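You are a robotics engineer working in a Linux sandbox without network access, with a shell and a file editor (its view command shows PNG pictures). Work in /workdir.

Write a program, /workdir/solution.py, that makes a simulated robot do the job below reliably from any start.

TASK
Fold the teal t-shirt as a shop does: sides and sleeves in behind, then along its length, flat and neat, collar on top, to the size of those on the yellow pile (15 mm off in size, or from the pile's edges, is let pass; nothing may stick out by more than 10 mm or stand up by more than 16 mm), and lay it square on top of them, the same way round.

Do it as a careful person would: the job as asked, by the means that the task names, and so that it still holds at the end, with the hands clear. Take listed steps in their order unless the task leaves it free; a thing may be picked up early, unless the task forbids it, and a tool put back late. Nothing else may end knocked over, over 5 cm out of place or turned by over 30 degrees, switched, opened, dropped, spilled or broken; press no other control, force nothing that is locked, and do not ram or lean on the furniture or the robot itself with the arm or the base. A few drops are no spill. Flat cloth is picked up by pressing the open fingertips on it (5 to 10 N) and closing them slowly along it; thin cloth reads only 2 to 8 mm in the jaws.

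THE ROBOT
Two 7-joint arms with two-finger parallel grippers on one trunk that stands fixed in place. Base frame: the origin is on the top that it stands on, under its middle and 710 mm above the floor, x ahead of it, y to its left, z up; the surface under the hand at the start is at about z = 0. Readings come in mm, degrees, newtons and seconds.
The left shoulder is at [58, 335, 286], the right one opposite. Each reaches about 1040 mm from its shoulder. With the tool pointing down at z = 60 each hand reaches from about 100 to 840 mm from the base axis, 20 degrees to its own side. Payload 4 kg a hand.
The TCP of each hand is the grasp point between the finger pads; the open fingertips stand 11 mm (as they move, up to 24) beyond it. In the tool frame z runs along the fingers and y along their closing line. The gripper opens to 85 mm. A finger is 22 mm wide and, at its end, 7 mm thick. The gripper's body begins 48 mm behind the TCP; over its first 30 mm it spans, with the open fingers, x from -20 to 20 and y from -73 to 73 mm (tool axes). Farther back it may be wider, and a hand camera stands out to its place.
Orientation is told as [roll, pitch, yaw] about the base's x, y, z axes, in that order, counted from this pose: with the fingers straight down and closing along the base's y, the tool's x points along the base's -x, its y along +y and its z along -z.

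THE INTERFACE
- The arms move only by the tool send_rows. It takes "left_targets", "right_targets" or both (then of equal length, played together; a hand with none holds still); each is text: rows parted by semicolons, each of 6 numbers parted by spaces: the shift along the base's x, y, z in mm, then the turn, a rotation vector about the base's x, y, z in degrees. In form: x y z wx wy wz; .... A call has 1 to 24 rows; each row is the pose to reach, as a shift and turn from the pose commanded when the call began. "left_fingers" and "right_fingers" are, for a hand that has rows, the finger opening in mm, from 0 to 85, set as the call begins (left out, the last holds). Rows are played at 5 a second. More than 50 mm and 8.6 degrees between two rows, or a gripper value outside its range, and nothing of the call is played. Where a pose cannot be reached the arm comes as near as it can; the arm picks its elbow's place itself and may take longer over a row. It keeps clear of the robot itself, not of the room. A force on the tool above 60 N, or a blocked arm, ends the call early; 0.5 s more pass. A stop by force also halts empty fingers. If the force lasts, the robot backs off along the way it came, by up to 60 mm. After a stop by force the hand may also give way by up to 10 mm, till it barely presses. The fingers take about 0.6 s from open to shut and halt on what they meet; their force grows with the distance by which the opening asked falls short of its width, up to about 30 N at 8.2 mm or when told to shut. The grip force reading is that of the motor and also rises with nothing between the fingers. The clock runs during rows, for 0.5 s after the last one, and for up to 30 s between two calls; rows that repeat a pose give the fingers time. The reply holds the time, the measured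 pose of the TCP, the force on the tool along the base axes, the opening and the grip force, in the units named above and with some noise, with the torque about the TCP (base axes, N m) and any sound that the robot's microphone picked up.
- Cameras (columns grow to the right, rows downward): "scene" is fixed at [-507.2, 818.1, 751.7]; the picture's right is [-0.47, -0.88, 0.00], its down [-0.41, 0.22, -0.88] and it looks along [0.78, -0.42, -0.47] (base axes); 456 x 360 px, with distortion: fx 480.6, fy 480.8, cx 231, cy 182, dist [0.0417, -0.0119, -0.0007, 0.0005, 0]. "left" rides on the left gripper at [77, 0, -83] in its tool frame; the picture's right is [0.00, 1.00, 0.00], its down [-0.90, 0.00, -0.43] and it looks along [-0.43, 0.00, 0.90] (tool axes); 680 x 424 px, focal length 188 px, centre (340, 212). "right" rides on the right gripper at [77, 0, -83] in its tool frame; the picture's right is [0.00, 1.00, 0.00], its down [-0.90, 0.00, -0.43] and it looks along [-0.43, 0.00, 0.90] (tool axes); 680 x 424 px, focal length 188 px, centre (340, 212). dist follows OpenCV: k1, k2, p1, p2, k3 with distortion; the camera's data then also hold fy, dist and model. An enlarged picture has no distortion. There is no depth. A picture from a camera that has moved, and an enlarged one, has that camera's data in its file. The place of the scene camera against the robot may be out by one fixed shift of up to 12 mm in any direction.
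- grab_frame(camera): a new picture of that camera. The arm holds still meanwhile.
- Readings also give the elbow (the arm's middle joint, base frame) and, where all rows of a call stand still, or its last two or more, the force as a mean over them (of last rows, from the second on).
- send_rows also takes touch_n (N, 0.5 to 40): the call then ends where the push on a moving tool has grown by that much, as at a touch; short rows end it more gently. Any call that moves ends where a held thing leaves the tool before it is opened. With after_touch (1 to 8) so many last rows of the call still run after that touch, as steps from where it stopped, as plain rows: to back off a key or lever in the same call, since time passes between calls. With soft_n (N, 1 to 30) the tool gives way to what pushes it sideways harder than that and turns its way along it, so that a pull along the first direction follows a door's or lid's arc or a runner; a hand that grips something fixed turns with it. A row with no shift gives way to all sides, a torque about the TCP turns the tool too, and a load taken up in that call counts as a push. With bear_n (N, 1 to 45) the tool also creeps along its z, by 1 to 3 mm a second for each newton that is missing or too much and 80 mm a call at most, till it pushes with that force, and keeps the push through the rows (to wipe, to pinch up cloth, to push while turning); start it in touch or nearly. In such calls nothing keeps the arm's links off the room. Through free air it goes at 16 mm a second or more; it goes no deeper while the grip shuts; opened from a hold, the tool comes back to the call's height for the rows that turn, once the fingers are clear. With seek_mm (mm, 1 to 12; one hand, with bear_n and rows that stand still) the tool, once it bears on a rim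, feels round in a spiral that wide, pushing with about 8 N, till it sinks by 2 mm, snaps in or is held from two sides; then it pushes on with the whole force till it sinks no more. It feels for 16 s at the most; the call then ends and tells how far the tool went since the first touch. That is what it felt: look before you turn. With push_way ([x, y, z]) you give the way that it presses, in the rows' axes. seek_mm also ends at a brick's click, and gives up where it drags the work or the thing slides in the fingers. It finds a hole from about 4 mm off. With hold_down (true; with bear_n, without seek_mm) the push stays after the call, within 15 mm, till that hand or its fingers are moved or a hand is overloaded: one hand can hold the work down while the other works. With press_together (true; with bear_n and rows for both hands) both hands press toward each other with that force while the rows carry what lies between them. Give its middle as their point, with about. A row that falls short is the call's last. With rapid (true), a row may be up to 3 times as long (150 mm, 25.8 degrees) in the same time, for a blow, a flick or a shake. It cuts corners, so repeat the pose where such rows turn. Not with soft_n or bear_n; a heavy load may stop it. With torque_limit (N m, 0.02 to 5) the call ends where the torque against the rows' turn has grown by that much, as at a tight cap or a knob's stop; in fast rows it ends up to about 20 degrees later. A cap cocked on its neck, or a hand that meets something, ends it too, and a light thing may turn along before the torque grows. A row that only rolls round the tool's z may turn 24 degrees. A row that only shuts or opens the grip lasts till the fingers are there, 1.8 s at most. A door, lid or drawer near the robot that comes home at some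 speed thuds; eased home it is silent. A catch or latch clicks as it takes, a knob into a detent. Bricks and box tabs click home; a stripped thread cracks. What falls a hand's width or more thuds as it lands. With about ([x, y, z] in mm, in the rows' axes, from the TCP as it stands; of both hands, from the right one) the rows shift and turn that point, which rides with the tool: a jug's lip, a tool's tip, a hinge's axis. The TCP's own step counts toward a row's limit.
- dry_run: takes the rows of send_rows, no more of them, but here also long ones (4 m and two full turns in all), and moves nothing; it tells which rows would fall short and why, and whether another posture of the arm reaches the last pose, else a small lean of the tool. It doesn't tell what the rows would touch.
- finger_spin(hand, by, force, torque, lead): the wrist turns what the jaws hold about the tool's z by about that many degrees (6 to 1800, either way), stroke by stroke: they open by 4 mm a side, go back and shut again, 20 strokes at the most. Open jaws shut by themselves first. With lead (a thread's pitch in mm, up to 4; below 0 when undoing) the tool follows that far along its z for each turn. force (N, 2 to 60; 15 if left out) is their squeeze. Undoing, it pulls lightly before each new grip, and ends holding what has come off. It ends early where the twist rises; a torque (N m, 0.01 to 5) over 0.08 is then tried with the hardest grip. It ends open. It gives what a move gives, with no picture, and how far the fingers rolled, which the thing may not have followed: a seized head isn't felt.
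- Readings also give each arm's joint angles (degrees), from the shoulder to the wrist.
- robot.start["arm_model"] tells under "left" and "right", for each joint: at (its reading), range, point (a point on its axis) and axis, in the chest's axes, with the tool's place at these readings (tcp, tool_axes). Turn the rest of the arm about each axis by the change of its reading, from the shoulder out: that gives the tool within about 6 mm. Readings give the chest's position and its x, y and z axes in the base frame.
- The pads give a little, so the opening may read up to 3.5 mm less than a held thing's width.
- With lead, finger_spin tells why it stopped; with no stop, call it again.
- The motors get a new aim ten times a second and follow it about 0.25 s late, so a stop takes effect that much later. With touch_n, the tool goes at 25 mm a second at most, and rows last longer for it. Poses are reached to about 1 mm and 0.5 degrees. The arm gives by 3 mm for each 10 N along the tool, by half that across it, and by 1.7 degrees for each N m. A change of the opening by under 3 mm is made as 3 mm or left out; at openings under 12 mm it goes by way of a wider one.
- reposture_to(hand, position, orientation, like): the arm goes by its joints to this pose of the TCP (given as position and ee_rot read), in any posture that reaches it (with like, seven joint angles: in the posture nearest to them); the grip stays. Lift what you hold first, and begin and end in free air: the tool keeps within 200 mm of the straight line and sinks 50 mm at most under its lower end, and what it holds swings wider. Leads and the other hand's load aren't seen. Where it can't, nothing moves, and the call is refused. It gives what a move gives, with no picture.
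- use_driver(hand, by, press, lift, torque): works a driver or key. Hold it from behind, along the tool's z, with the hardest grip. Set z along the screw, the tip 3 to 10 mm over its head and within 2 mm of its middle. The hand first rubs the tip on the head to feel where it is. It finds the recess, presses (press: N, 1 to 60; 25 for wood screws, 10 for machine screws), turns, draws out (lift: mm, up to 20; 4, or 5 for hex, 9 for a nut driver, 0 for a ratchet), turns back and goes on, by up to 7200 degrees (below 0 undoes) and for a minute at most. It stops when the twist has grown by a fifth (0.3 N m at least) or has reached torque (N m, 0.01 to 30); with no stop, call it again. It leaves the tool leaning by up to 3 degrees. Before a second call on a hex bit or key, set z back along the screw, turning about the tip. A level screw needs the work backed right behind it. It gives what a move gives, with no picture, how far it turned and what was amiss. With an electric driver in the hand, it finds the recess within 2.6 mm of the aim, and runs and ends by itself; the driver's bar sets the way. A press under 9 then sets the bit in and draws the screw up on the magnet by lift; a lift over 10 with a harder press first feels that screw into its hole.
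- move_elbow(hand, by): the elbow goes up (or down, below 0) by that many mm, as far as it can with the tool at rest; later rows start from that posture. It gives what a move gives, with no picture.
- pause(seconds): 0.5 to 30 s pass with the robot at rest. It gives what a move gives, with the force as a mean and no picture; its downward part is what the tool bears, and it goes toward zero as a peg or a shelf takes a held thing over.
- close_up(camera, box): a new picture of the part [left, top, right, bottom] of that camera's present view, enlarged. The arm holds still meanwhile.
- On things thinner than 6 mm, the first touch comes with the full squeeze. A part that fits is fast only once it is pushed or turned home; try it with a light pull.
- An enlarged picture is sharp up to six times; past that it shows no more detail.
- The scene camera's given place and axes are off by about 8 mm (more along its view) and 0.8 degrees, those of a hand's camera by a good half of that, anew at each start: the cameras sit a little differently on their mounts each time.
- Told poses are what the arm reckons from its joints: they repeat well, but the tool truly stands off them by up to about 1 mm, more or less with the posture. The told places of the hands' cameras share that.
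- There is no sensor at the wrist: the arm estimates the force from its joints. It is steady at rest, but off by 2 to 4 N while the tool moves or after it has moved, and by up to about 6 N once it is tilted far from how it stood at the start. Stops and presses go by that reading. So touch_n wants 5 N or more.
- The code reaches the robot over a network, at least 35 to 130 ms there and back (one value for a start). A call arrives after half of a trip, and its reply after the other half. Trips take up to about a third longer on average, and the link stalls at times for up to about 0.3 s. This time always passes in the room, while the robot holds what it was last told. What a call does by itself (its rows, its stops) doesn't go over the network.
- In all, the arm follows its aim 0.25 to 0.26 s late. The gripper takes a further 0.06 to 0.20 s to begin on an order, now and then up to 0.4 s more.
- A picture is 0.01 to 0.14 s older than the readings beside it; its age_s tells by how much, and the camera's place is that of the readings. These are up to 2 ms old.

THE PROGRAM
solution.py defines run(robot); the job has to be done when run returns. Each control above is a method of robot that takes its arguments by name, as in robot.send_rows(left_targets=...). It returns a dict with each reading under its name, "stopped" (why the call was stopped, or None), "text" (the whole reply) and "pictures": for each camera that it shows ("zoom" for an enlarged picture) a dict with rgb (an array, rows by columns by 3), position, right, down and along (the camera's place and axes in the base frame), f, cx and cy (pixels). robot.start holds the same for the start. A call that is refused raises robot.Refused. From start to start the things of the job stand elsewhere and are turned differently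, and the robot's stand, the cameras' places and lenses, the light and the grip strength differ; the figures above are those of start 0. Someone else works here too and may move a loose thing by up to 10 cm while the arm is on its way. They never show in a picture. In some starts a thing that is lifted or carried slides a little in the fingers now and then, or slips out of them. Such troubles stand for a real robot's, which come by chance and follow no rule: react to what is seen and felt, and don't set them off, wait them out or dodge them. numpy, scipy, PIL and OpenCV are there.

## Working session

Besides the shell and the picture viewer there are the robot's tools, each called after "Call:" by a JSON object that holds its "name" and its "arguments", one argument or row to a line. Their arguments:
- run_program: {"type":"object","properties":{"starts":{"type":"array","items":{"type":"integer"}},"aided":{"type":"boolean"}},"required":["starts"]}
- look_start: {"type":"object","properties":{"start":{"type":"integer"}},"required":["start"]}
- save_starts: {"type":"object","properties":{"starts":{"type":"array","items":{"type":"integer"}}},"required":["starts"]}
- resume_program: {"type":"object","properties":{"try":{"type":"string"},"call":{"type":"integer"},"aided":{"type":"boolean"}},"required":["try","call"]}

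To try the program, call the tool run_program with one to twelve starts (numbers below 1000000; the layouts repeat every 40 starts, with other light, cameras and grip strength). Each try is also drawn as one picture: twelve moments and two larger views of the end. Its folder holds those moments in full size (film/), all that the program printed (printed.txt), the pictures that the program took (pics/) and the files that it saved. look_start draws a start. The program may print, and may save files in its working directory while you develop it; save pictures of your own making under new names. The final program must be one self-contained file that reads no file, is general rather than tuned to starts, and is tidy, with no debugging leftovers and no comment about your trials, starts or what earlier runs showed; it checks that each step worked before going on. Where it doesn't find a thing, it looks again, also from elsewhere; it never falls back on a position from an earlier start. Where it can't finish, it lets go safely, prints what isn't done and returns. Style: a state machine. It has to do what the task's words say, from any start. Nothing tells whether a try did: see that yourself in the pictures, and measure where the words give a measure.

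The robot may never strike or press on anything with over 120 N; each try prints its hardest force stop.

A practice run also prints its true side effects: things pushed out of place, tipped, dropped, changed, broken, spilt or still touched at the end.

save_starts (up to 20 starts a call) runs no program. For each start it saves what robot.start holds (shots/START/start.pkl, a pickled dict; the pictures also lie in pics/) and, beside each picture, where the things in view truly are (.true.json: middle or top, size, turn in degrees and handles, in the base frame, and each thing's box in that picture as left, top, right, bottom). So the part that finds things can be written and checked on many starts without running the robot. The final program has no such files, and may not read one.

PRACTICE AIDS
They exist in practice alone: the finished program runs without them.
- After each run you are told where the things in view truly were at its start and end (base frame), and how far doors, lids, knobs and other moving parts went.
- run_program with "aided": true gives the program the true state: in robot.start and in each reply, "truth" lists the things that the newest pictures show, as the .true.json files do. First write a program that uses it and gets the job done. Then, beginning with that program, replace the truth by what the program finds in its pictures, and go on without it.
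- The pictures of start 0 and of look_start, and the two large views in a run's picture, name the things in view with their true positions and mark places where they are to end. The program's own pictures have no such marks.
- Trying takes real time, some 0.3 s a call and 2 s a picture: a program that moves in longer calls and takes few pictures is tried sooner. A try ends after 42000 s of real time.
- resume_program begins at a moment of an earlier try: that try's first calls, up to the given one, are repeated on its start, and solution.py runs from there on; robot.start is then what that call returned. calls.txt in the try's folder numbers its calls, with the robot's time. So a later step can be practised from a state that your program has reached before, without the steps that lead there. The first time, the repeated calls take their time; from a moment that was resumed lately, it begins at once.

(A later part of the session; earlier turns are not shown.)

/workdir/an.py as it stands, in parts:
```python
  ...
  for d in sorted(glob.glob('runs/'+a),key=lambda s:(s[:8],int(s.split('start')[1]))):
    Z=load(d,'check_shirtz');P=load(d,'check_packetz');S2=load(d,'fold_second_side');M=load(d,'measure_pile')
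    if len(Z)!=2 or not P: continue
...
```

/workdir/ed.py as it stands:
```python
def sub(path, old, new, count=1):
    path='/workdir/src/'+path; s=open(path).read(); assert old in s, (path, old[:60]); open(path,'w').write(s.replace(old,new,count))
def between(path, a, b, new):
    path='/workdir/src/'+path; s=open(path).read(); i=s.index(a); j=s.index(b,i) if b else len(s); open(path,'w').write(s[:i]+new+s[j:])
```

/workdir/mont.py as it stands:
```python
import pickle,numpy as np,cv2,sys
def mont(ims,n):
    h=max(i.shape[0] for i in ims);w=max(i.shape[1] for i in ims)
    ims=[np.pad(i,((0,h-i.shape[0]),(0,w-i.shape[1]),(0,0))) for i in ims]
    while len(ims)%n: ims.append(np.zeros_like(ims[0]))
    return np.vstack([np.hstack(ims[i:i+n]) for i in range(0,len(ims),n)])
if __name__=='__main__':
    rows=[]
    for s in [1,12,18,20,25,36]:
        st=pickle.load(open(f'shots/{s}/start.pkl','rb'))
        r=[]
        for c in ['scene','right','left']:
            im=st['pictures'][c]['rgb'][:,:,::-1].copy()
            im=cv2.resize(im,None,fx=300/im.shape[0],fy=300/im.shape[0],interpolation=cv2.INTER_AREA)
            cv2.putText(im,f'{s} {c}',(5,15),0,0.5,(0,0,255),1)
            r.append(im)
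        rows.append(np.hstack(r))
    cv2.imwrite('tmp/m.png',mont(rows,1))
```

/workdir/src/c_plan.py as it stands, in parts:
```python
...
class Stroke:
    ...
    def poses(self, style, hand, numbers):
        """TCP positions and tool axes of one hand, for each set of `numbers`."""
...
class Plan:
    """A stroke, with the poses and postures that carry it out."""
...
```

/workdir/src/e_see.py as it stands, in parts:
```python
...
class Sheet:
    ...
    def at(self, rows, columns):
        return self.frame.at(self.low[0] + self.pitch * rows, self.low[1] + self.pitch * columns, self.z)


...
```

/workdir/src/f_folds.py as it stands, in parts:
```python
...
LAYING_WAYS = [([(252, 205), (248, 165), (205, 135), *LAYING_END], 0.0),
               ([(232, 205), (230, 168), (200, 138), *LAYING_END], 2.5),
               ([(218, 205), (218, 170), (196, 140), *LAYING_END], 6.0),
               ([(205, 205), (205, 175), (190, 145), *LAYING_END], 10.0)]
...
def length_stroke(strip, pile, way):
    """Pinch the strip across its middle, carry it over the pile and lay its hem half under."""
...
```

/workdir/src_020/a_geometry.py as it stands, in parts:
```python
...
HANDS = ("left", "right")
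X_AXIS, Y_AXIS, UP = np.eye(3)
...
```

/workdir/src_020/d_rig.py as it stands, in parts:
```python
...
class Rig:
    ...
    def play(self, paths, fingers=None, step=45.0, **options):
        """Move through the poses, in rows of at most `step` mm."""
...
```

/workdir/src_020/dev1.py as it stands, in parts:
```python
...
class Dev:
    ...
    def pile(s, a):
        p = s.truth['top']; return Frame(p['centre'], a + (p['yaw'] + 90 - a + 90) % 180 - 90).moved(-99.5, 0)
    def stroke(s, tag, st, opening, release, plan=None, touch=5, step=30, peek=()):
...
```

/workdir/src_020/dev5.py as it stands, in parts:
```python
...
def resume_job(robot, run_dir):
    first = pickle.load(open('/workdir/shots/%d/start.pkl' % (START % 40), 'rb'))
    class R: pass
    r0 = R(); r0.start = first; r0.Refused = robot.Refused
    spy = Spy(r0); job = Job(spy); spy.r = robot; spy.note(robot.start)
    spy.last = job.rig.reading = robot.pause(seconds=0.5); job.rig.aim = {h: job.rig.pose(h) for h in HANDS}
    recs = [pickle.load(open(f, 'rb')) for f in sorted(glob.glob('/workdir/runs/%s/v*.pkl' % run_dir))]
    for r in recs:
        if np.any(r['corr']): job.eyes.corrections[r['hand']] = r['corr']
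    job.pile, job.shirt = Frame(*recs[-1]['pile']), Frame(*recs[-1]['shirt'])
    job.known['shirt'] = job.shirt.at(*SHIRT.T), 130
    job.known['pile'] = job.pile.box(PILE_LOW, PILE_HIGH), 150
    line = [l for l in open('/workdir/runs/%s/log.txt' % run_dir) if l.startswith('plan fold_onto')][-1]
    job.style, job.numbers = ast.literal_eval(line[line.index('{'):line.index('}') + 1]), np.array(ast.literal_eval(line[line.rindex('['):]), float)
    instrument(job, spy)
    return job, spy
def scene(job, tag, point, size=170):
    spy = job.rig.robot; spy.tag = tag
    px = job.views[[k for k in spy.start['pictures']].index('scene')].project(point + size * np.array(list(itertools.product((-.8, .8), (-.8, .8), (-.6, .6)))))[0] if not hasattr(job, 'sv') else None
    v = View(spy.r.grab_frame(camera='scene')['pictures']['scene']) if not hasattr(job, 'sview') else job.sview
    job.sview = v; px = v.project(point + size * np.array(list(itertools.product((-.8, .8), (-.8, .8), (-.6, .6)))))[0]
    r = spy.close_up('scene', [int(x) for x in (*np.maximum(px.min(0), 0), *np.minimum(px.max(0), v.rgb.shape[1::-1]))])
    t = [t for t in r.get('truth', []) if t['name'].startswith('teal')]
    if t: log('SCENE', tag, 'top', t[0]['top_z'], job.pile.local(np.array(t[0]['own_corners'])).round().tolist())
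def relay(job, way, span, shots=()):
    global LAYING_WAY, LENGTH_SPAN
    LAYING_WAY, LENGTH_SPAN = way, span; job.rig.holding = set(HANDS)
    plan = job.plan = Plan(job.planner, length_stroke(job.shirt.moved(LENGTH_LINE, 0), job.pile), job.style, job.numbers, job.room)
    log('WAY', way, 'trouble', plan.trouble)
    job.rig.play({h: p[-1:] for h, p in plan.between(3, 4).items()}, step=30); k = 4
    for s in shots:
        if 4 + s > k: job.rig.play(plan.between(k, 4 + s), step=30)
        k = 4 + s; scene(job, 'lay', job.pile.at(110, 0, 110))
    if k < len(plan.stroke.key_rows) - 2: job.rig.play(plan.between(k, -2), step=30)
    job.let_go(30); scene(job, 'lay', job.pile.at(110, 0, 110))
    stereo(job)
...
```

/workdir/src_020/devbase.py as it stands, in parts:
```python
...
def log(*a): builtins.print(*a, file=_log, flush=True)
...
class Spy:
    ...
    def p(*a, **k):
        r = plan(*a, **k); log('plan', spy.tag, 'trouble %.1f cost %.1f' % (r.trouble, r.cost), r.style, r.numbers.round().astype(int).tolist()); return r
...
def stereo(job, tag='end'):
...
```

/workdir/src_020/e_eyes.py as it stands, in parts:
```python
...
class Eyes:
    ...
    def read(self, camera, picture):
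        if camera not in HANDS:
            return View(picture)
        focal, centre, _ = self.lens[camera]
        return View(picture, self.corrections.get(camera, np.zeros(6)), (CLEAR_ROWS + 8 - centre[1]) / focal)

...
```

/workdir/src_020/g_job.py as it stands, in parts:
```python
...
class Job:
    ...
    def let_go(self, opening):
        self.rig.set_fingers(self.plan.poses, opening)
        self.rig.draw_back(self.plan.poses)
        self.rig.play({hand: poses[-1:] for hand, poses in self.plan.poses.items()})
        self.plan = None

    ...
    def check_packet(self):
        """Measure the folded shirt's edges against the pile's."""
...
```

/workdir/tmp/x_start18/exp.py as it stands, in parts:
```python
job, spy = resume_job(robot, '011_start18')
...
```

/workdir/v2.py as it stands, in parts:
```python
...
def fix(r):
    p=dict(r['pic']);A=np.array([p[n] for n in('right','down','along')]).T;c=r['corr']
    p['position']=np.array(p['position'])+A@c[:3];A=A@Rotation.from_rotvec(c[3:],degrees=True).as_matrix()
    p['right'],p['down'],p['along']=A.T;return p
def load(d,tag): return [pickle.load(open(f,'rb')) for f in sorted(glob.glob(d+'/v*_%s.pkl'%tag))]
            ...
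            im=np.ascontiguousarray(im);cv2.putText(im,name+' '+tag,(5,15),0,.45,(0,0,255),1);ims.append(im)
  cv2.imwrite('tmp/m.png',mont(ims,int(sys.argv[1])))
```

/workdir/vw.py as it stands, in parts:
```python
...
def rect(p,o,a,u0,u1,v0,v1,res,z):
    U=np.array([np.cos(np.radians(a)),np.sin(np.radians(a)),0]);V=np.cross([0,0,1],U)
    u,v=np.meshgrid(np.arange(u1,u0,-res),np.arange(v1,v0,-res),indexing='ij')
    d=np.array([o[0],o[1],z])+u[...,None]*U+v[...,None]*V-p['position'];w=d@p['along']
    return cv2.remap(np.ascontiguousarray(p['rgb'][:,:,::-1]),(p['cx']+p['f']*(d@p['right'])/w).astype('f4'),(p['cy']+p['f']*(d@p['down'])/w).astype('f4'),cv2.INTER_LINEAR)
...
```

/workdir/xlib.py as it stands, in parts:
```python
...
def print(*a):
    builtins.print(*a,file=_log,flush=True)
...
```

```bash
cd /workdir; for n in $(seq 0 39); do f=tmp/x_start$n/log.txt; echo -n "$n: "; grep "^plan fold_onto" $f | grep "'left'.*'right'" | tail -1 | python -c "
import sys,ast
l=sys.stdin.read();n=ast.literal_eval(l[l.rindex('['):]);print(l.split()[5],'pitch',n[1],n[7],'roll2',n[4],n[10],'roll3',n[5],n[11],end=' ')"; grep -c "STATE slide" $f; done | paste - - | column -t
```

```text
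bash: column: command not found
grep: tmp/x_start0/log.txt: No such file or directory
Traceback (most recent call last):
  File "<string>", line 3, in <module>
    l=sys.stdin.read();n=ast.literal_eval(l[l.rindex('['):]);print(l.split()[5],'pitch',n[1],n[7],'roll2',n[4],n[10],'roll3',n[5],n[11],end=' ')
                                            ~~~~~~~~^^^^^
ValueError: substring not found
grep: tmp/x_start0/log.txt: No such file or directory
grep: tmp/x_start1/log.txt: No such file or directory
Traceback (most recent call last):
  File "<string>", line 3, in <module>
    l=sys.stdin.read();n=ast.literal_eval(l[l.rindex('['):]);print(l.split()[5],'pitch',n[1],n[7],'roll2',n[4],n[10],'roll3',n[5],n[11],end=' ')
                                            ~~~~~~~~^^^^^
ValueError: substring not found
grep: tmp/x_start1/log.txt: No such file or directory
grep: tmp/x_start2/log.txt: No such file or directory
Traceback (most recent call last):
  File "<string>", line 3, in <module>
    l=sys.stdin.read();n=ast.literal_eval(l[l.rindex('['):]);print(l.split()[5],'pitch',n[1],n[7],'roll2',n[4],n[10],'roll3',n[5],n[11],end=' ')
                                            ~~~~~~~~^^^^^
ValueError: substring not found
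grep: tmp/x_start2/log.txt: No such file or directory
grep: tmp/x_start3/log.txt: No such file or directory
Traceback (most recent call last):
  File "<string>", line 3, in <module>
    l=sys.stdin.read();n=ast.literal_eval(l[l.rindex('['):]);print(l.split()[5],'pitch',n[1],n[7],'roll2',n[4],n[10],'roll3',n[5],n[11],end=' ')
                                            ~~~~~~~~^^^^^
ValueError: substring not found
grep: tmp/x_start3/log.txt: No such file or directory
grep: tmp/x_start4/log.txt: No such file or directory
Traceback (most recent call last):
  File "<string>", line 3, in <module>
    l=sys.stdin.read();n=ast.literal_eval(l[l.rindex('['):]);print(l.split()[5],'pitch',n[1],n[7],'roll2',n[4],n[10],'roll3',n[5],n[11],end=' ')
                                            ~~~~~~~~^^^^^
ValueError: substring not found
grep: tmp/x_start4/log.txt: No such file or directory
grep: tmp/x_start5/log.txt: No such file or directory
Traceback (most recent call last):
  File "<string>", line 3, in <module>
    l=sys.stdin.read();n=ast.literal_eval(l[l.rindex('['):]);print(l.split()[5],'pitch',n[1],n[7],'roll2',n[4],n[10],'roll3',n[5],n[11],end=' ')
                                            ~~~~~~~~^^^^^
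ValueError: substring not found
grep: tmp/x_start5/log.txt: No such file or directory
grep: tmp/x_start6/log.txt: No such file or directory
Traceback (most recent call last):
  File "<string>", line 3, in <module>
    l=sys.stdin.read();n=ast.literal_eval(l[l.rindex('['):]);print(l.split()[5],'pitch',n[1],n[7],'roll2',n[4],n[10],'roll3',n[5],n[11],end=' ')
                                            ~~~~~~~~^^^^^
ValueError: substring not found
grep: tmp/x_start6/log.txt: No such file or directory
grep: tmp/x_start7/log.txt: No such file or directory
Traceback (most recent call last):
  File "<string>", line 3, in <module>
    l=sys.stdin.read();n=ast.literal_eval(l[l.rindex('['):]);print(l.split()[5],'pitch',n[1],n[7],'roll2',n[4],n[10],'roll3',n[5],n[11],end=' ')
                                            ~~~~~~~~^^^^^
ValueError: substring not found
grep: tmp/x_start7/log.txt: No such file or directory
grep: tmp/x_start8/log.txt: No such file or directory
Traceback (most recent call last):
  File "<string>", line 3, in <module>
    l=sys.stdin.read();n=ast.literal_eval(l[l.rindex('['):]);print(l.split()[5],'pitch',n[1],n[7],'roll2',n[4],n[10],'roll3',n[5],n[11],end=' ')
                                            ~~~~~~~~^^^^^
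ValueError: substring not found
grep: tmp/x_start8/log.txt: No such file or directory
grep: tmp/x_start9/log.txt: No such file or directory
Traceback (most recent call last):
  File "<string>", line 3, in <module>
    l=sys.stdin.read();n=ast.literal_eval(l[l.rindex('['):]);print(l.split()[5],'pitch',n[1],n[7],'roll2',n[4],n[10],'roll3',n[5],n[11],end=' ')
                                            ~~~~~~~~^^^^^
ValueError: substring not found
grep: tmp/x_start9/log.txt: No such file or directory
grep: tmp/x_start10/log.txt: No such file or directory
Traceback (most recent call last):
  File "<string>", line 3, in <module>
    l=sys.stdin.read();n=ast.literal_eval(l[l.rindex('['):]);print(l.split()[5],'pitch',n[1],n[7],'roll2',n[4],n[10],'roll3',n[5],n[11],end=' ')
                                            ~~~~~~~~^^^^^
ValueError: substring not found
grep: tmp/x_start10/log.txt: No such file or directory
grep: tmp/x_start11/log.txt: No such file or directory
Traceback (most recent call last):
  File "<string>", line 3, in <module>
    l=sys.stdin.read();n=ast.literal_eval(l[l.rindex('['):]);print(l.split()[5],'pitch',n[1],n[7],'roll2',n[4],n[10],'roll3',n[5],n[11],end=' ')
                                            ~~~~~~~~^^^^^
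ValueError: substring not found
grep: tmp/x_start11/log.txt: No such file or directory
grep: tmp/x_start12/log.txt: No such file or directory
Traceback (most recent call last):
  File "<string>", line 3, in <module>
    l=sys.stdin.read();n=ast.literal_eval(l[l.rindex('['):]);print(l.split()[5],'pitch',n[1],n[7],'roll2',n[4],n[10],'roll3',n[5],n[11],end=' ')
                                            ~~~~~~~~^^^^^
ValueError: substring not found
grep: tmp/x_start12/log.txt: No such file or directory
grep: tmp/x_start13/log.txt: No such file or directory
Traceback (most recent call last):
  File "<string>", line 3, in <module>
    l=sys.stdin.read();n=ast.literal_eval(l[l.rindex('['):]);print(l.split()[5],'pitch',n[1],n[7],'roll2',n[4],n[10],'roll3',n[5],n[11],end=' ')
                                            ~~~~~~~~^^^^^
ValueError: substring not found
grep: tmp/x_start13/log.txt: No such file or directory
grep: tmp/x_start14/log.txt: No such file or directory
Traceback (most recent call last):
  File "<string>", line 3, in <module>
    l=sys.stdin.read();n=ast.literal_eval(l[l.rindex('['):]);print(l.split()[5],'pitch',n[1],n[7],'roll2',n[4],n[10],'roll3',n[5],n[11],end=' ')
                                            ~~~~~~~~^^^^^
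ValueError: substring not found
grep: tmp/x_start14/log.txt: No such file or directory
grep: tmp/x_start15/log.txt: No such file or directory
Traceback (most recent call last):
  File "<string>", line 3, in <module>
    l=sys.stdin.read();n=ast.literal_eval(l[l.rindex('['):]);print(l.split()[5],'pitch',n[1],n[7],'roll2',n[4],n[10],'roll3',n[5],n[11],end=' ')
                                            ~~~~~~~~^^^^^
ValueError: substring not found
grep: tmp/x_start15/log.txt: No such file or directory
grep: tmp/x_start16/log.txt: No such file or directory
Traceback (most recent call last):
  File "<string>", line 3, in <module>
    l=sys.stdin.read();n=ast.literal_eval(l[l.rindex('['):]);print(l.split()[5],'pitch',n[1],n[7],'roll2',n[4],n[10],'roll3',n[5],n[11],end=' ')
                                            ~~~~~~~~^^^^^
ValueError: substring not found
grep: tmp/x_start16/log.txt: No such file or directory
grep: tmp/x_start17/log.txt: No such file or directory
Traceback (most recent call last):
  File "<string>", line 3, in <module>
    l=sys.stdin.read();n=ast.literal_eval(l[l.rindex('['):]);print(l.split()[5],'pitch',n[1],n[7],'roll2',n[4],n[10],'roll3',n[5],n[11],end=' ')
                                            ~~~~~~~~^^^^^
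ValueError: substring not found
grep: tmp/x_start17/log.txt: No such file or directory
grep: tmp/x_start18/log.txt: No such file or directory
Traceback (most recent call last):
  File "<string>", line 3, in <module>
    l=sys.stdin.read();n=ast.literal_eval(l[l.rindex('['):]);print(l.split()[5],'pitch',n[1],n[7],'roll2',n[4],n[10],'roll3',n[5],n[11],end=' ')
                                            ~~~~~~~~^^^^^
ValueError: substring not found
grep: tmp/x_start18/log.txt: No such file or directory
grep: tmp/x_start19/log.txt: No such file or directory
Traceback (most recent call last):
  File "<string>", line 3, in <module>
    l=sys.stdin.read();n=ast.literal_eval(l[l.rindex('['):]);print(l.split()[5],'pitch',n[1],n[7],'roll2',n[4],n[10],'roll3',n[5],n[11],end=' ')
                                            ~~~~~~~~^^^^^
ValueError: substring not found
grep: tmp/x_start19/log.txt: No such file or directory
grep: tmp/x_start20/log.txt: No such file or directory
Traceback (most recent call last):
  File "<string>", line 3, in <module>
    l=sys.stdin.read();n=ast.literal_eval(l[l.rindex('['):]);print(l.split()[5],'pitch',n[1],n[7],'roll2',n[4],n[10],'roll3',n[5],n[11],end=' ')
                                            ~~~~~~~~^^^^^
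ValueError: substring not found
grep: tmp/x_start20/log.txt: No such file or directory
grep: tmp/x_start21/log.txt: No such file or directory
Traceback (most recent call last):
  File "<string>", line 3, in <module>
    l=sys.stdin.read();n=ast.literal_eval(l[l.rindex('['):]);print(l.split()[5],'pitch',n[1],n[7],'roll2',n[4],n[10],'roll3',n[5],n[11],end=' ')
                                            ~~~~~~~~^^^^^
ValueError: substring not found
grep: tmp/x_start21/log.txt: No such file or directory
grep: tmp/x_start22/log.txt: No such file or directory
Traceback (most recent call last):
  File "<string>", line 3, in <module>
    l=sys.stdin.read();n=ast.literal_eval(l[l.rindex('['):]);print(l.split()[5],'pitch',n[1],n[7],'roll2',n[4],n[10],'roll3',n[5],n[11],end=' ')
                                            ~~~~~~~~^^^^^
ValueError: substring not found
grep: tmp/x_start22/log.txt: No such file or directory
grep: tmp/x_start23/log.txt: No such file or directory
Traceback (most recent call last):
  File "<string>", line 3, in <module>
    l=sys.stdin.read();n=ast.literal_eval(l[l.rindex('['):]);print(l.split()[5],'pitch',n[1],n[7],'roll2',n[4],n[10],'roll3',n[5],n[11],end=' ')
                                            ~~~~~~~~^^^^^
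ValueError: substring not found
grep: tmp/x_start23/log.txt: No such file or directory
grep: tmp/x_start24/log.txt: No such file or directory
Traceback (most recent call last):
  File "<string>", line 3, in <module>
    l=sys.stdin.read();n=ast.literal_eval(l[l.rindex('['):]);print(l.split()[5],'pitch',n[1],n[7],'roll2',n[4],n[10],'roll3',n[5],n[11],end=' ')
                                            ~~~~~~~~^^^^^
ValueError: substring not found
grep: tmp/x_start24/log.txt: No such file or directory
grep: tmp/x_start25/log.txt: No such file or directory
Traceback (most recent call last):
  File "<string>", line 3, in <module>
    l=sys.stdin.read();n=ast.literal_eval(l[l.rindex('['):]);print(l.split()[5],'pitch',n[1],n[7],'roll2',n[4],n[10],'roll3',n[5],n[11],end=' ')
                                            ~~~~~~~~^^^^^
ValueError: substring not found
grep: tmp/x_start25/log.txt: No such file or directory
grep: tmp/x_start26/log.txt: No such file or directory
Traceback (most recent call last):
  File "<string>", line 3, in <module>
    l=sys.stdin.read();n=ast.literal_eval(l[l.rindex('['):]);print(l.split()[5],'pitch',n[1],n[7],'roll2',n[4],n[10],'roll3',n[5],n[11],end=' ')
                                            ~~~~~~~~^^^^^
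ValueError: substring not found
grep: tmp/x_start26/log.txt: No such file or directory
grep: tmp/x_start27/log.txt: No such file or directory
Traceback (most recent call last):
  File "<string>", line 3, in <module>
    l=sys.stdin.read();n=ast.literal_eval(l[l.rindex('['):]);print(l.split()[5],'pitch',n[1],n[7],'roll2',n[4],n[10],'roll3',n[5],n[11],end=' ')
                                            ~~~~~~~~^^^^^
ValueError: substring not found
grep: tmp/x_start27/log.txt: No such file or directory
grep: tmp/x_start28/log.txt: No such file or directory
Traceback (most recent call last):
  File "<string>", line 3, in <module>
    l=sys.stdin.read();n=ast.literal_eval(l[l.rindex('['):]);print(l.split()[5],'pitch',n[1],n[7],'roll2',n[4],n[10],'roll3',n[5],n[11],end=' ')
                                            ~~~~~~~~^^^^^
ValueError: substring not found
grep: tmp/x_start28/log.txt: No such file or directory
grep: tmp/x_start29/log.txt: No such file or directory
Traceback (most recent call last):
  File "<string>", line 3, in <module>
    l=sys.stdin.read();n=ast.literal_eval(l[l.rindex('['):]);print(l.split()[5],'pitch',n[1],n[7],'roll2',n[4],n[10],'roll3',n[5],n[11],end=' ')
                                            ~~~~~~~~^^^^^
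ValueError: substring not found
grep: tmp/x_start29/log.txt: No such file or directory
grep: tmp/x_start30/log.txt: No such file or directory
Traceback (most recent call last):
  File "<string>", line 3, in <module>
    l=sys.stdin.read();n=ast.literal_eval(l[l.rindex('['):]);print(l.split()[5],'pitch',n[1],n[7],'roll2',n[4],n[10],'roll3',n[5],n[11],end=' ')
                                            ~~~~~~~~^^^^^
ValueError: substring not found
grep: tmp/x_start30/log.txt: No such file or directory
grep: tmp/x_start31/log.txt: No such file or directory
Traceback (most recent call last):
  File "<string>", line 3, in <module>
    l=sys.stdin.read();n=ast.literal_eval(l[l.rindex('['):]);print(l.split()[5],'pitch',n[1],n[7],'roll2',n[4],n[10],'roll3',n[5],n[11],end=' ')
                                            ~~~~~~~~^^^^^
ValueError: substring not found
grep: tmp/x_start31/log.txt: No such file or directory
grep: tmp/x_start32/log.txt: No such file or directory
Traceback (most recent call last):
  File "<string>", line 3, in <module>
    l=sys.stdin.read();n=ast.literal_eval(l[l.rindex('['):]);print(l.split()[5],'pitch',n[1],n[7],'roll2',n[4],n[10],'roll3',n[5],n[11],end=' ')
                                            ~~~~~~~~^^^^^
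ValueError: substring not found
grep: tmp/x_start32/log.txt: No such file or directory
grep: tmp/x_start33/log.txt: No such file or directory
Traceback (most recent call last):
  File "<string>", line 3, in <module>
    l=sys.stdin.read();n=ast.literal_eval(l[l.rindex('['):]);print(l.split()[5],'pitch',n[1],n[7],'roll2',n[4],n[10],'roll3',n[5],n[11],end=' ')
                                            ~~~~~~~~^^^^^
ValueError: substring not found
grep: tmp/x_start33/log.txt: No such file or directory
grep: tmp/x_start34/log.txt: No such file or directory
Traceback (most recent call last):
  File "<string>", line 3, in <module>
    l=sys.stdin.read();n=ast.literal_eval(l[l.rindex('['):]);print(l.split()[5],'pitch',n[1],n[7],'roll2',n[4],n[10],'roll3',n[5],n[11],end=' ')
                                            ~~~~~~~~^^^^^
ValueError: substring not found
grep: tmp/x_start34/log.txt: No such file or directory
grep: tmp/x_start35/log.txt: No such file or directory
Traceback (most recent call last):
  File "<string>", line 3, in <module>
    l=sys.stdin.read();n=ast.literal_eval(l[l.rindex('['):]);print(l.split()[5],'pitch',n[1],n[7],'roll2',n[4],n[10],'roll3',n[5],n[11],end=' ')
                                            ~~~~~~~~^^^^^
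ValueError: substring not found
grep: tmp/x_start35/log.txt: No such file or directory
grep: tmp/x_start36/log.txt: No such file or directory
Traceback (most recent call last):
  File "<string>", line 3, in <module>
    l=sys.stdin.read();n=ast.literal_eval(l[l.rindex('['):]);print(l.split()[5],'pitch',n[1],n[7],'roll2',n[4],n[10],'roll3',n[5],n[11],end=' ')
                                            ~~~~~~~~^^^^^
ValueError: substring not found
grep: tmp/x_start36/log.txt: No such file or directory
grep: tmp/x_start37/log.txt: No such file or directory
Traceback (most recent call last):
  File "<string>", line 3, in <module>
    l=sys.stdin.read();n=ast.literal_eval(l[l.rindex('['):]);print(l.split()[5],'pitch',n[1],n[7],'roll2',n[4],n[10],'roll3',n[5],n[11],end=' ')
                                            ~~~~~~~~^^^^^
ValueError: substring not found
grep: tmp/x_start37/log.txt: No such file or directory
grep: tmp/x_start38/log.txt: No such file or directory
Traceback (most recent call last):
  File "<string>", line 3, in <module>
    l=sys.stdin.read();n=ast.literal_eval(l[l.rindex('['):]);print(l.split()[5],'pitch',n[1],n[7],'roll2',n[4],n[10],'roll3',n[5],n[11],end=' ')
                                            ~~~~~~~~^^^^^
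ValueError: substring not found
grep: tmp/x_start38/log.txt: No such file or directory
grep: tmp/x_start39/log.txt: No such file or directory
Traceback (most recent call last):
  File "<string>", line 3, in <module>
    l=sys.stdin.read();n=ast.literal_eval(l[l.rindex('['):]);print(l.split()[5],'pitch',n[1],n[7],'roll2',n[4],n[10],'roll3',n[5],n[11],end=' ')
                                            ~~~~~~~~^^^^^
ValueError: substring not found
grep: tmp/x_start39/log.txt: No such file or directory
```

```bash
cd /workdir; cat > rolls.py <<'E'
import ast,os
out=[]
for n in range(40):
    f='tmp/o%d.txt'%n
    if not os.path.exists(f): out.append('%d ?'%n);continue
    L=open(f).read().split('\n');P=[l for l in L if l.startswith('plan fold_onto') and "'left'" in l and "'right'" in l]
    if not P: out.append('%d ?'%n);continue
    l=min(P,key=lambda l:float(l.split()[5]));x=ast.literal_eval(l[l.rindex('['):])
    out.append('%2d c%4s p %3d %3d r3 %3d %3d%s'%(n,l.split()[5],x[1],x[7],x[5],x[11],' S' if any('STATE slide' in l for l in L) else '  '))
for i in range(0,40,4): print(' | '.join(out[i:i+4]))
E
python rolls.py 2>&1 | tail -12; python - <<'E' 2>&1 | tail -14
import glob,ast
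r={}
for d in sorted(glob.glob('/workdir/runs/0[12][0-6]_*')):
    try:L=open(d+'/log.txt').read().split('\n')
    except OSError: continue
    P=[l for l in L if l.startswith('plan fold_onto') and "'left'" in l and "'right'" in l]
    if P:
        x=ast.literal_eval(P[-1][P[-1].rindex('['):])
        if len(x)==14:r[int(d.split('start')[1])%40]=(x[5],x[11])
print(sorted(r.items()))
E
```

```text
 0 c 5.3 p  -2  38 r3   3 -20   | 1 ? | 2 ? | 3 ?
4 ? | 5 ? |  6 c 3.4 p  -4  22 r3  -2   4 S |  7 c 9.1 p   1  40 r3   2   1  
8 ? |  9 c 1.6 p  -4  22 r3   1  -9   | 10 ? | 11 c 1.3 p -10  15 r3  -5   1  
12 ? | 13 ? | 14 ? | 15 c 6.2 p   0  28 r3  -3  16  
16 c 5.9 p  -3  39 r3   5 -22   | 17 c 8.7 p   1  43 r3   1   5   | 18 c 1.9 p  17  -8 r3  -5 -13   | 19 c 1.3 p -14  12 r3  -8   2  
20 c 7.7 p  -8  18 r3  -3 -11   | 21 c 2.5 p -22   3 r3 -13   0   | 22 ? | 23 c10.7 p -18  24 r3   5 -42  
24 c 3.9 p   1  28 r3   1   6 S | 25 c 1.3 p  16  -9 r3   1 -11   | 26 ? | 27 ?
28 c 1.0 p  13 -12 r3  -2  -7   | 29 ? | 30 ? | 31 ?
32 c 0.9 p -16  10 r3  -1   0   | 33 c 3.2 p  -6  21 r3  -3   6 S | 34 ? | 35 ?
36 c 7.3 p -19  24 r3   3 -42   | 37 ? | 38 ? | 39 c 8.2 p   2  46 r3   3 -24  
[(1, (0, -16)), (2, (1, -19)), (4, (7, -32)), (5, (0, -25)), (6, (-3, 5)), (7, (0, 0)), (8, (-22, 2)), (9, (3, -9)), (10, (-8, -3)), (11, (-5, 0)), (12, (-3, 0)), (13, (5, -31)), (14, (0, -4)), (15, (-2, 10)), (16, (1, -21)), (17, (-2, 6)), (19, (-7, 1)), (20, (1, -1)), (21, (-13, 0)), (23, (5, -46)), (24, (0, 2)), (25, (-2, -12)), (26, (2, -43)), (27, (2, -2)), (28, (-1, -7)), (29, (-3, -5)), (32, (2, -1)), (33, (1, 5)), (34, (-15, 1)), (35, (2, -30)), (36, (6, -43)), (37, (0, -1)), (38, (1, -38))]
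```

```bash
cd /workdir; cat > big.py <<'E'
import sys,glob,cv2,numpy as np
from v2 import *
ims=[]
for a in sys.argv[2:]:
  for d in sorted(glob.glob('runs/'+a),key=lambda s:(s[:8],int(s.split('start')[1]))):
    r=load(d,'check_packetz')[-1];o,h=r['pile'];res=.5;im=rect(fix(r),o,h,-25,220,-115,115,res,58)
    g=im.astype('f4');m=np.median(g[150:300,150:300].reshape(-1,3),0).mean();im=np.clip((g-m)*1.5*110/m+120,0,255).astype('u1')
    cv2.rectangle(im,(50,49),(410,447),(0,0,255),1);cv2.putText(im,d.split('start')[1],(5,15),0,.5,(0,0,255),1);ims.append(im)
cv2.imwrite('tmp/m.png',mont(ims,int(sys.argv[1])))
E
python big.py 3 021_start78 021_start103 021_start115 021_start116 021_start45 021_start56 2>&1 | tail -3
```

```text
(no output)
```

View /workdir/tmp/m.png

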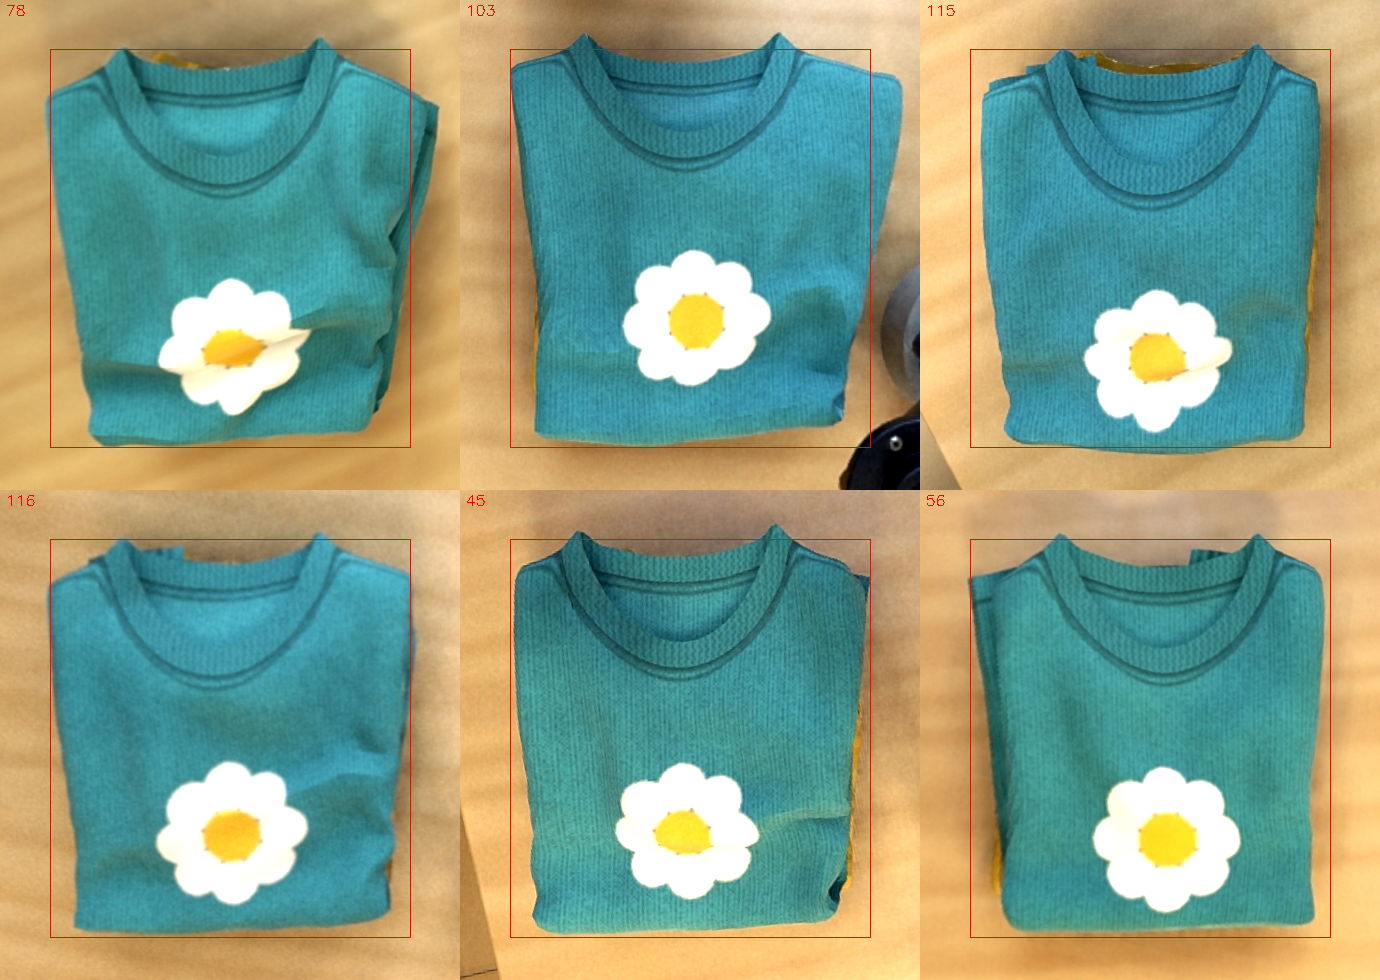

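```bash
cd /workdir; ls runs | tr '\n' ' ' | tail -c 900; echo; grep -h "WAY\|SCENE" runs/01[789]*/log.txt | cut -c1-200; ls tmp/queue; cat tmp/queue/*.taken 2>/dev/null | cut -c1-250 | head -20; grep -n "" runs/021_start78/calls.txt | sed -n 58,74p | cut -c1-150
```

```text
9_start34 009_start354 009_start394 009_start434 009_start474 009_start74 010_start105 010_start22 010_start3 010_start39 010_start40 010_start47 010_start514 010_start52 010_start53 010_start6 010_start66 010_start67 011_start18 011_start258 012_start18 013_start18 014_start18 015_start12 015_start13 015_start15 015_start20 015_start23 015_start24 015_start26 015_start29 015_start36 015_start4 015_start7 015_start8 016_start107 016_start11 016_start112 016_start141 016_start154 016_start157 016_start28 016_start50 016_start54 016_start65 016_start81 016_start9 017_start112 018_start112 019_start112 020_start17 020_start2 020_start35 020_start46 020_start49 020_start60 020_start61 020_start63 020_start73 020_start76 020_start87 020_start94 021_start100 021_start101 021_start103 021_start113 021_start115 021_start116 021_start45 021_start56 021_start59 021_start78 021_start86 021_start89 
WAY [(205, 215), (205, 190), (190, 160), (140, 108), (92, 58), (31, 14), (21, 9)] trouble 1.0920292114832673
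SCENE lay top 274.0 [[192.0, 39.0, 77.0], [190.0, -6.0, 81.0], [190.0, 23.0, 133.0], [217.0, -50.0, 151.0]]
SCENE lay top 219.0 [[196.0, 41.0, 39.0], [187.0, -6.0, 43.0], [179.0, 26.0, 75.0], [202.0, -48.0, 94.0]]
SCENE lay top 168.0 [[197.0, 46.0, 33.0], [186.0, -8.0, 42.0], [173.0, 24.0, 49.0], [189.0, -49.0, 62.0]]
SCENE lay top 118.0 [[197.0, 46.0, 33.0], [189.0, -8.0, 44.0], [173.0, 25.0, 49.0], [188.0, -50.0, 64.0]]
SCENE lay top 83.0 [[176.0, 39.0, 50.0], [146.0, -11.0, 59.0], [133.0, 28.0, 61.0], [126.0, -51.0, 74.0]]
SCENE lay top 83.0 [[181.0, 41.0, 47.0], [150.0, -9.0, 53.0], [136.0, 27.0, 59.0], [134.0, -49.0, 75.0]]
WAY [(240, 215), (238, 180), (205, 150), (150, 110), (92, 62), (31, 16), (21, 9)] trouble 1.0982390777557385
SCENE lay top 275.0 [[220.0, 40.0, 78.0], [216.0, -5.0, 81.0], [217.0, 23.0, 134.0], [248.0, -49.0, 150.0]]
SCENE lay top 209.0 [[220.0, 40.0, 13.0], [224.0, -11.0, 19.0], [203.0, 22.0, 68.0], [223.0, -49.0, 86.0]]
SCENE lay top 170.0 [[222.0, 40.0, 2.0], [228.0, -9.0, 6.0], [201.0, 26.0, 60.0], [203.0, -48.0, 59.0]]
SCENE lay top 121.0 [[233.0, 37.0, 16.0], [229.0, -10.0, 19.0], [187.0, 26.0, 57.0], [188.0, -51.0, 57.0]]
SCENE lay top 73.0 [[193.0, 50.0, 53.0], [193.0, -22.0, 50.0], [139.0, 26.0, 49.0], [128.0, -51.0, 60.0]]
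SCENE lay top 74.0 [[195.0, 49.0, 51.0], [193.0, -22.0, 49.0], [139.0, 26.0, 48.0], [129.0, -52.0, 59.0]]
WAY [(270, 215), (262, 150), (205, 125), (150, 100), (92, 62), (31, 16), (21, 9)] trouble 1.0862793353050533
SCENE lay top 274.0 [[257.0, 39.0, 77.0], [255.0, -5.0, 81.0], [253.0, 23.0, 133.0], [280.0, -50.0, 151.0]]
SCENE lay top 185.0 [[231.0, 40.0, 1.0], [218.0, -8.0, 2.0], [205.0, 24.0, 42.0], [222.0, -49.0, 62.0]]
SCENE lay top 160.0 [[232.0, 41.0, 2.0], [217.0, -8.0, 2.0], [201.0, 25.0, 38.0], [206.0, -49.0, 49.0]]
SCENE lay top 121.0 [[228.0, 40.0, 18.0], [222.0, -9.0, 16.0], [195.0, 25.0, 44.0], [187.0, -49.0, 57.0]]
SCENE lay top 72.0 [[188.0, 45.0, 56.0], [187.0, -11.0, 52.0], [142.0, 26.0, 46.0], [128.0, -50.0, 56.0]]
SCENE lay top 72.0 [[188.0, 45.0, 55.0], [187.0, -11.0, 51.0], [143.0, 26.0, 45.0], [129.0, -51.0, 56.0]]
58:58 178.3 s grab_frame
59:59 178.4 s grab_frame
60:60 180.9 s send_rows
61:61 183.1 s send_rows
62:62 185.3 s send_rows
63:63 186.2 s send_rows
64:64 187.4 s send_rows
65:65 193.7 s reposture_to
66:66 195.3 s reposture_to
67:67 195.4 s grab_frame
68:68 195.6 s close_up
69:69 198.7 s reposture_to
70:70 198.8 s grab_frame
71:71 198.9 s close_up
72:72 199.9 s send_rows
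73:73 200.1 s grab_frame
74:74 200.2 s close_up
```

```bash
cd /workdir; python - <<'E'
from ed import *
between('dev5.py','def relay','def run','''def relay(job, way, lift=0.0, opening=30, after=None):
    job.rig.holding = set(HANDS); job.folds = 2
    plan = job.plan = Plan(job.planner, length_stroke(job.shirt, job.pile, way), job.style, job.numbers, job.room)
    log('WAY', way, lift, opening, 'trouble', plan.trouble)
    for h, k in (('left', 5), ('right', 11)):
        up = lift * max(0, -job.numbers[k] - 10) * np.clip(plan.stroke.stage - 2, 0, 1)
        plan.poses[h] = [(p + z * UP, a) for (p, a), z in zip(plan.poses[h], up)]
    job.rig.play({h: p[-1:] for h, p in plan.between(3, 4).items()}, step=30)
    job.rig.play(plan.between(4, -2), step=30)
    if after: after(job, plan)
    else: job.let_go(opening)
    scene(job, 'lay', job.pile.at(110, 0, 60), 130)
    job.rig.robot.tag = 'check_packet'; job.laid = True; job.check_packet()
    stereo(job)
''')
sub('dev5.py',"if l.startswith('plan fold_onto')][-1]","if l.startswith('plan fold_onto') and 'left' in l and 'right' in l][-1]")
E
cat > q.py <<'E'
import sys,os,glob
def queue(run,*bodies):
    for f in glob.glob('/workdir/tmp/queue/*'): os.remove(f)
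    for i,b in enumerate(bodies):
        open('/workdir/tmp/queue/%02d.py'%i,'w').write("job,spy=resume_job(robot,'%s')\nW=LAYING_WAYS[0][0]\n%s\n"%(run,b))
E
python - <<'E'
from q import *
queue('021_start78',"relay(job,W,0.55)","relay(job,W[:-2]+[(36,28),(18,22)],0.3)","relay(job,W)")
E
./build.sh g_job.py devbase.py dev5.py; python -c "import solution" && rm -f log.txt
```

```text
Traceback (most recent call last):
  File "<string>", line 1, in <module>
    import solution
  File "/workdir/solution.py", line 1203, in <module>
    START = int(os.getcwd().split('start')[-1]); VAR = START // 40
ValueError: invalid literal for int() with base 10: '/workdir'
```

Call:
{"name": "resume_program", "arguments": {
  "try": "021_start78",
  "call": 59,
  "aided": true
}}

```text
start 78: the program ran to its end; ended at 210 s after 23 calls; force stops 0; side effects: none; picture: runs/022_start78/film.png
truly, at the start (base frame, mm): teal t-shirt middle [360.0, 199.0, 2.0], its own corners (two of the hem, then the upper outer ends) [[134.0, 315.0, 2.0], [181.0, 18.0, 2.0], [495.0, -13.0, 3.0], [424.0, 442.0, 3.0]], the middle of its top edge [538.0, 227.0, 2.0], 100% lying open; yellow shampoo bar box middle [330.0, -143.0, 15.0], turned -93.0 degrees; green curl butter jar middle [240.0, -150.0, 21.0], turned -97.0 degrees; folded yellow t-shirt middle [168.0, 534.0, 30.0], turned -114.0 degrees; purple scalp oil box middle [410.0, -210.0, 17.0], turned -88.0 degrees; folded yellow t-shirt middle [160.0, 540.0, 10.0], turned -116.0 degrees; silver edge balm tin middle [310.0, -235.0, 14.0], turned -81.0 degrees
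truly, at the end (base frame, mm): teal t-shirt middle [156.0, 530.0, 53.0], its own corners (two of the hem, then the upper outer ends) [[262.0, 533.0, 48.0], [211.0, 439.0, 46.0], [221.0, 538.0, 49.0], [178.0, 475.0, 54.0]], the middle of its top edge [246.0, 499.0, 46.0], 27% lying open; folded yellow t-shirt middle [168.0, 534.0, 30.0], turned -114.0 degrees; folded yellow t-shirt middle [160.0, 540.0, 10.0], turned -116.0 degrees
```

Call:
{"name": "resume_program", "arguments": {
  "try": "021_start78",
  "call": 59,
  "aided": true
}}

```text
start 78: the program ran to its end; ended at 210 s after 25 calls; force stops 0; side effects: none; picture: runs/023_start78/film.png
truly, at the start (base frame, mm): teal t-shirt middle [360.0, 199.0, 2.0], its own corners (two of the hem, then the upper outer ends) [[134.0, 315.0, 2.0], [181.0, 18.0, 2.0], [495.0, -13.0, 3.0], [424.0, 442.0, 3.0]], the middle of its top edge [538.0, 227.0, 2.0], 100% lying open; yellow shampoo bar box middle [330.0, -143.0, 15.0], turned -93.0 degrees; green curl butter jar middle [240.0, -150.0, 21.0], turned -97.0 degrees; folded yellow t-shirt middle [168.0, 534.0, 30.0], turned -114.0 degrees; purple scalp oil box middle [410.0, -210.0, 17.0], turned -88.0 degrees; folded yellow t-shirt middle [160.0, 540.0, 10.0], turned -116.0 degrees; silver edge balm tin middle [310.0, -235.0, 14.0], turned -81.0 degrees
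truly, at the end (base frame, mm): teal t-shirt middle [151.0, 533.0, 53.0], its own corners (two of the hem, then the upper outer ends) [[256.0, 540.0, 47.0], [208.0, 446.0, 45.0], [215.0, 543.0, 49.0], [174.0, 478.0, 55.0]], the middle of its top edge [243.0, 502.0, 45.0], 28% lying open; folded yellow t-shirt middle [168.0, 534.0, 30.0], turned -114.0 degrees; folded yellow t-shirt middle [160.0, 540.0, 10.0], turned -116.0 degrees
```

```bash
cd /workdir; grep -h "WAY\|SCENE\|packet \[" runs/02[23]*/log.txt | cut -c1-200; python big.py 3 021_start78 022_start78 023_start78 2>&1 | tail -3
```

```text
WAY [(252, 205), (248, 165), (205, 135), (150, 103), (92, 62), (31, 16), (20, 9)] 0.55 30 trouble 1.424261902482878
SCENE lay top 75.0 [[184.0, 39.0, 48.0], [175.0, -68.0, 46.0], [144.0, 27.0, 49.0], [130.0, -48.0, 54.0]]
  trace seen 1.00 packet [7, 17, 2, -2]
WAY [(252, 205), (248, 165), (205, 135), (150, 103), (92, 62), (36, 28), (18, 22)] 0.3 30 trouble 2.401100474590213
SCENE lay top 75.0 [[176.0, 43.0, 47.0], [170.0, -63.0, 45.0], [137.0, 29.0, 49.0], [126.0, -47.0, 55.0]]
  trace seen 1.00 packet [17, 13, -2, -1]
```

View /workdir/tmp/m.png

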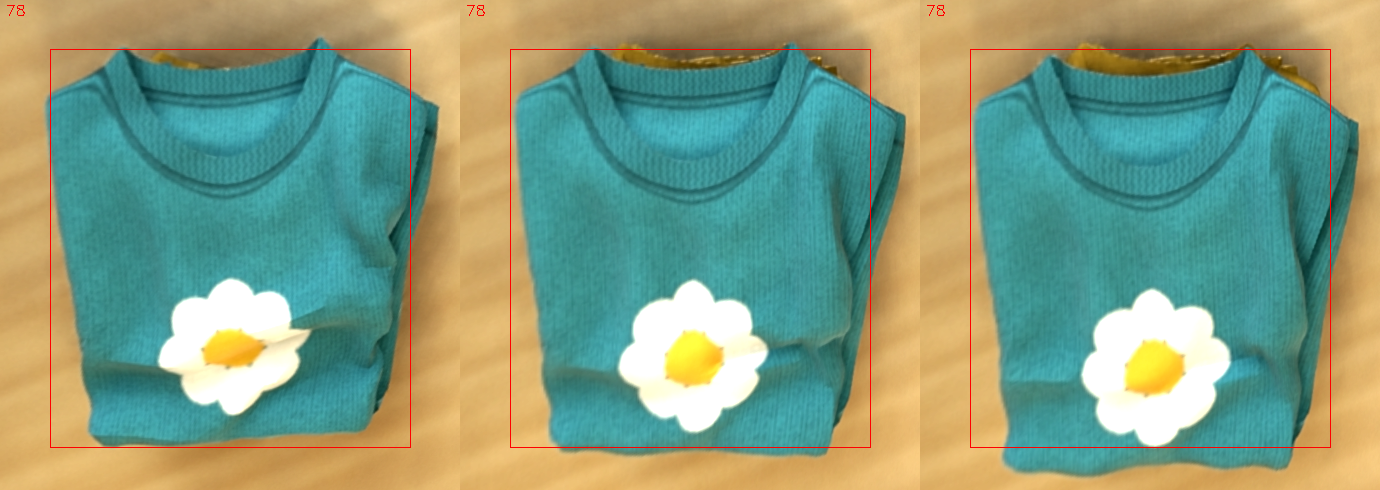

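```bash
cd /workdir; python - <<'E'
from ed import *
between('dev5.py','def relay','def run','''def relay(job, way, lift=0.0, opening=30, after=None, stages=None, numbers={}, shots=(), step=30):
    job.rig.holding = set(HANDS); job.folds = 2
    for k, v in numbers.items(): job.numbers[k] = v
    stroke = length_stroke(job.shirt, job.pile, way)
    if stages: stroke.stage[stroke.key_rows[4]:] = np.interp(np.arange(stroke.key_rows[4], len(stroke.stage)), stroke.key_rows[4:4 + len(stages)], stages)
    plan = job.plan = Plan(job.planner, stroke, job.style, job.numbers, job.room)
    log('WAY', way, lift, opening, stages, numbers, 'trouble', plan.trouble)
    for h, k in (('left', 5), ('right', 11)):
        up = lift * max(0, -job.numbers[k] - 10) * np.clip(plan.stroke.stage - 2, 0, 1)
        plan.poses[h] = [(p + z * UP, a) for (p, a), z in zip(plan.poses[h], up)]
    job.rig.play({h: p[-1:] for h, p in plan.between(3, 4).items()}, step=30); k = 4
    for s in shots:
        if 4 + s > k: job.rig.play(plan.between(k, 4 + s), step=step)
        k = 4 + s; scene(job, 'lay', job.pile.at(150, 0, 110))
    if k < len(plan.stroke.key_rows) - 2: job.rig.play(plan.between(k, -2), step=step)
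    if after: after(job, plan)
    else: job.let_go(opening)
    scene(job, 'lay', job.pile.at(110, 0, 60), 130)
    job.rig.robot.tag = 'check_packet'; job.laid = True; job.check_packet()
    stereo(job)
''')
from q import *
queue('021_start78',"relay(job,W[:-2]+[(46,32),(31,22)],0.3,stages=[2,2,2,2,2.45,2.9,3],numbers={4:0,10:0},shots=(0,2,3,4))")
E
./build.sh g_job.py devbase.py dev5.py
```

```text
(no output)
```

Call:
{"name": "resume_program", "arguments": {
  "try": "021_start78",
  "call": 59,
  "aided": true
}}

```text
start 78: the program ran to its end; ended at 213 s after 31 calls; force stops 0; side effects: none; picture: runs/024_start78/film.png
truly, at the start (base frame, mm): teal t-shirt middle [360.0, 199.0, 2.0], its own corners (two of the hem, then the upper outer ends) [[134.0, 315.0, 2.0], [181.0, 18.0, 2.0], [495.0, -13.0, 3.0], [424.0, 442.0, 3.0]], the middle of its top edge [538.0, 227.0, 2.0], 100% lying open; yellow shampoo bar box middle [330.0, -143.0, 15.0], turned -93.0 degrees; green curl butter jar middle [240.0, -150.0, 21.0], turned -97.0 degrees; folded yellow t-shirt middle [168.0, 534.0, 30.0], turned -114.0 degrees; purple scalp oil box middle [410.0, -210.0, 17.0], turned -88.0 degrees; folded yellow t-shirt middle [160.0, 540.0, 10.0], turned -116.0 degrees; silver edge balm tin middle [310.0, -235.0, 14.0], turned -81.0 degrees
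truly, at the end (base frame, mm): teal t-shirt middle [162.0, 529.0, 54.0], its own corners (two of the hem, then the upper outer ends) [[267.0, 537.0, 47.0], [223.0, 445.0, 45.0], [227.0, 538.0, 49.0], [187.0, 475.0, 55.0]], the middle of its top edge [252.0, 496.0, 45.0], 27% lying open; folded yellow t-shirt middle [168.0, 534.0, 30.0], turned -114.0 degrees; folded yellow t-shirt middle [160.0, 540.0, 10.0], turned -116.0 degrees
```

```bash
cd /workdir; grep -h "WAY\|SCENE\|packet \[" runs/024*/log.txt | cut -c1-200; cat > sc.py <<'E'
import sys,glob,cv2,numpy as np
from v2 import *
ims=[]
for a in sys.argv[2:]:
  for d in sorted(glob.glob('runs/'+a)):
    for r in load(d,'layz'):
        im=r['pic']['rgb'][:,:,::-1];s=400/max(im.shape[:2]);ims.append(cv2.resize(im,None,fx=s,fy=s,interpolation=cv2.INTER_AREA))
    r=load(d,'check_packetz')[-1];o,h=r['pile'];im=rect(fix(r),o,h,-25,220,-115,115,.625,58);cv2.rectangle(im,(40,39),(328,358),(0,0,255),1);ims.append(im)
cv2.imwrite('tmp/m.png',mont(ims,int(sys.argv[1])))
E
python sc.py 3 '024*' 2>&1 | tail -3
```

```text
WAY [(252, 205), (248, 165), (205, 135), (150, 103), (92, 62), (46, 32), (31, 22)] 0.3 30 [2, 2, 2, 2, 2.45, 2.9, 3] {4: 0, 10: 0} trouble 52.58657020869856
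SCENE lay top 271.0 [[237.0, 43.0, 71.0], [242.0, -49.0, 72.0], [243.0, 29.0, 118.0], [269.0, -41.0, 137.0]]
SCENE lay top 201.0 [[215.0, 41.0, 3.0], [212.0, -51.0, 4.0], [208.0, 29.0, 46.0], [231.0, -41.0, 68.0]]
SCENE lay top 168.0 [[218.0, 41.0, 2.0], [212.0, -48.0, 1.0], [204.0, 31.0, 38.0], [207.0, -40.0, 48.0]]
SCENE lay top 129.0 [[220.0, 44.0, 16.0], [219.0, -48.0, 16.0], [196.0, 32.0, 47.0], [190.0, -42.0, 56.0]]
SCENE lay top 76.0 [[187.0, 44.0, 47.0], [184.0, -58.0, 45.0], [150.0, 29.0, 49.0], [139.0, -45.0, 55.0]]
  trace seen 1.00 packet [4, 10, 9, -2]
```

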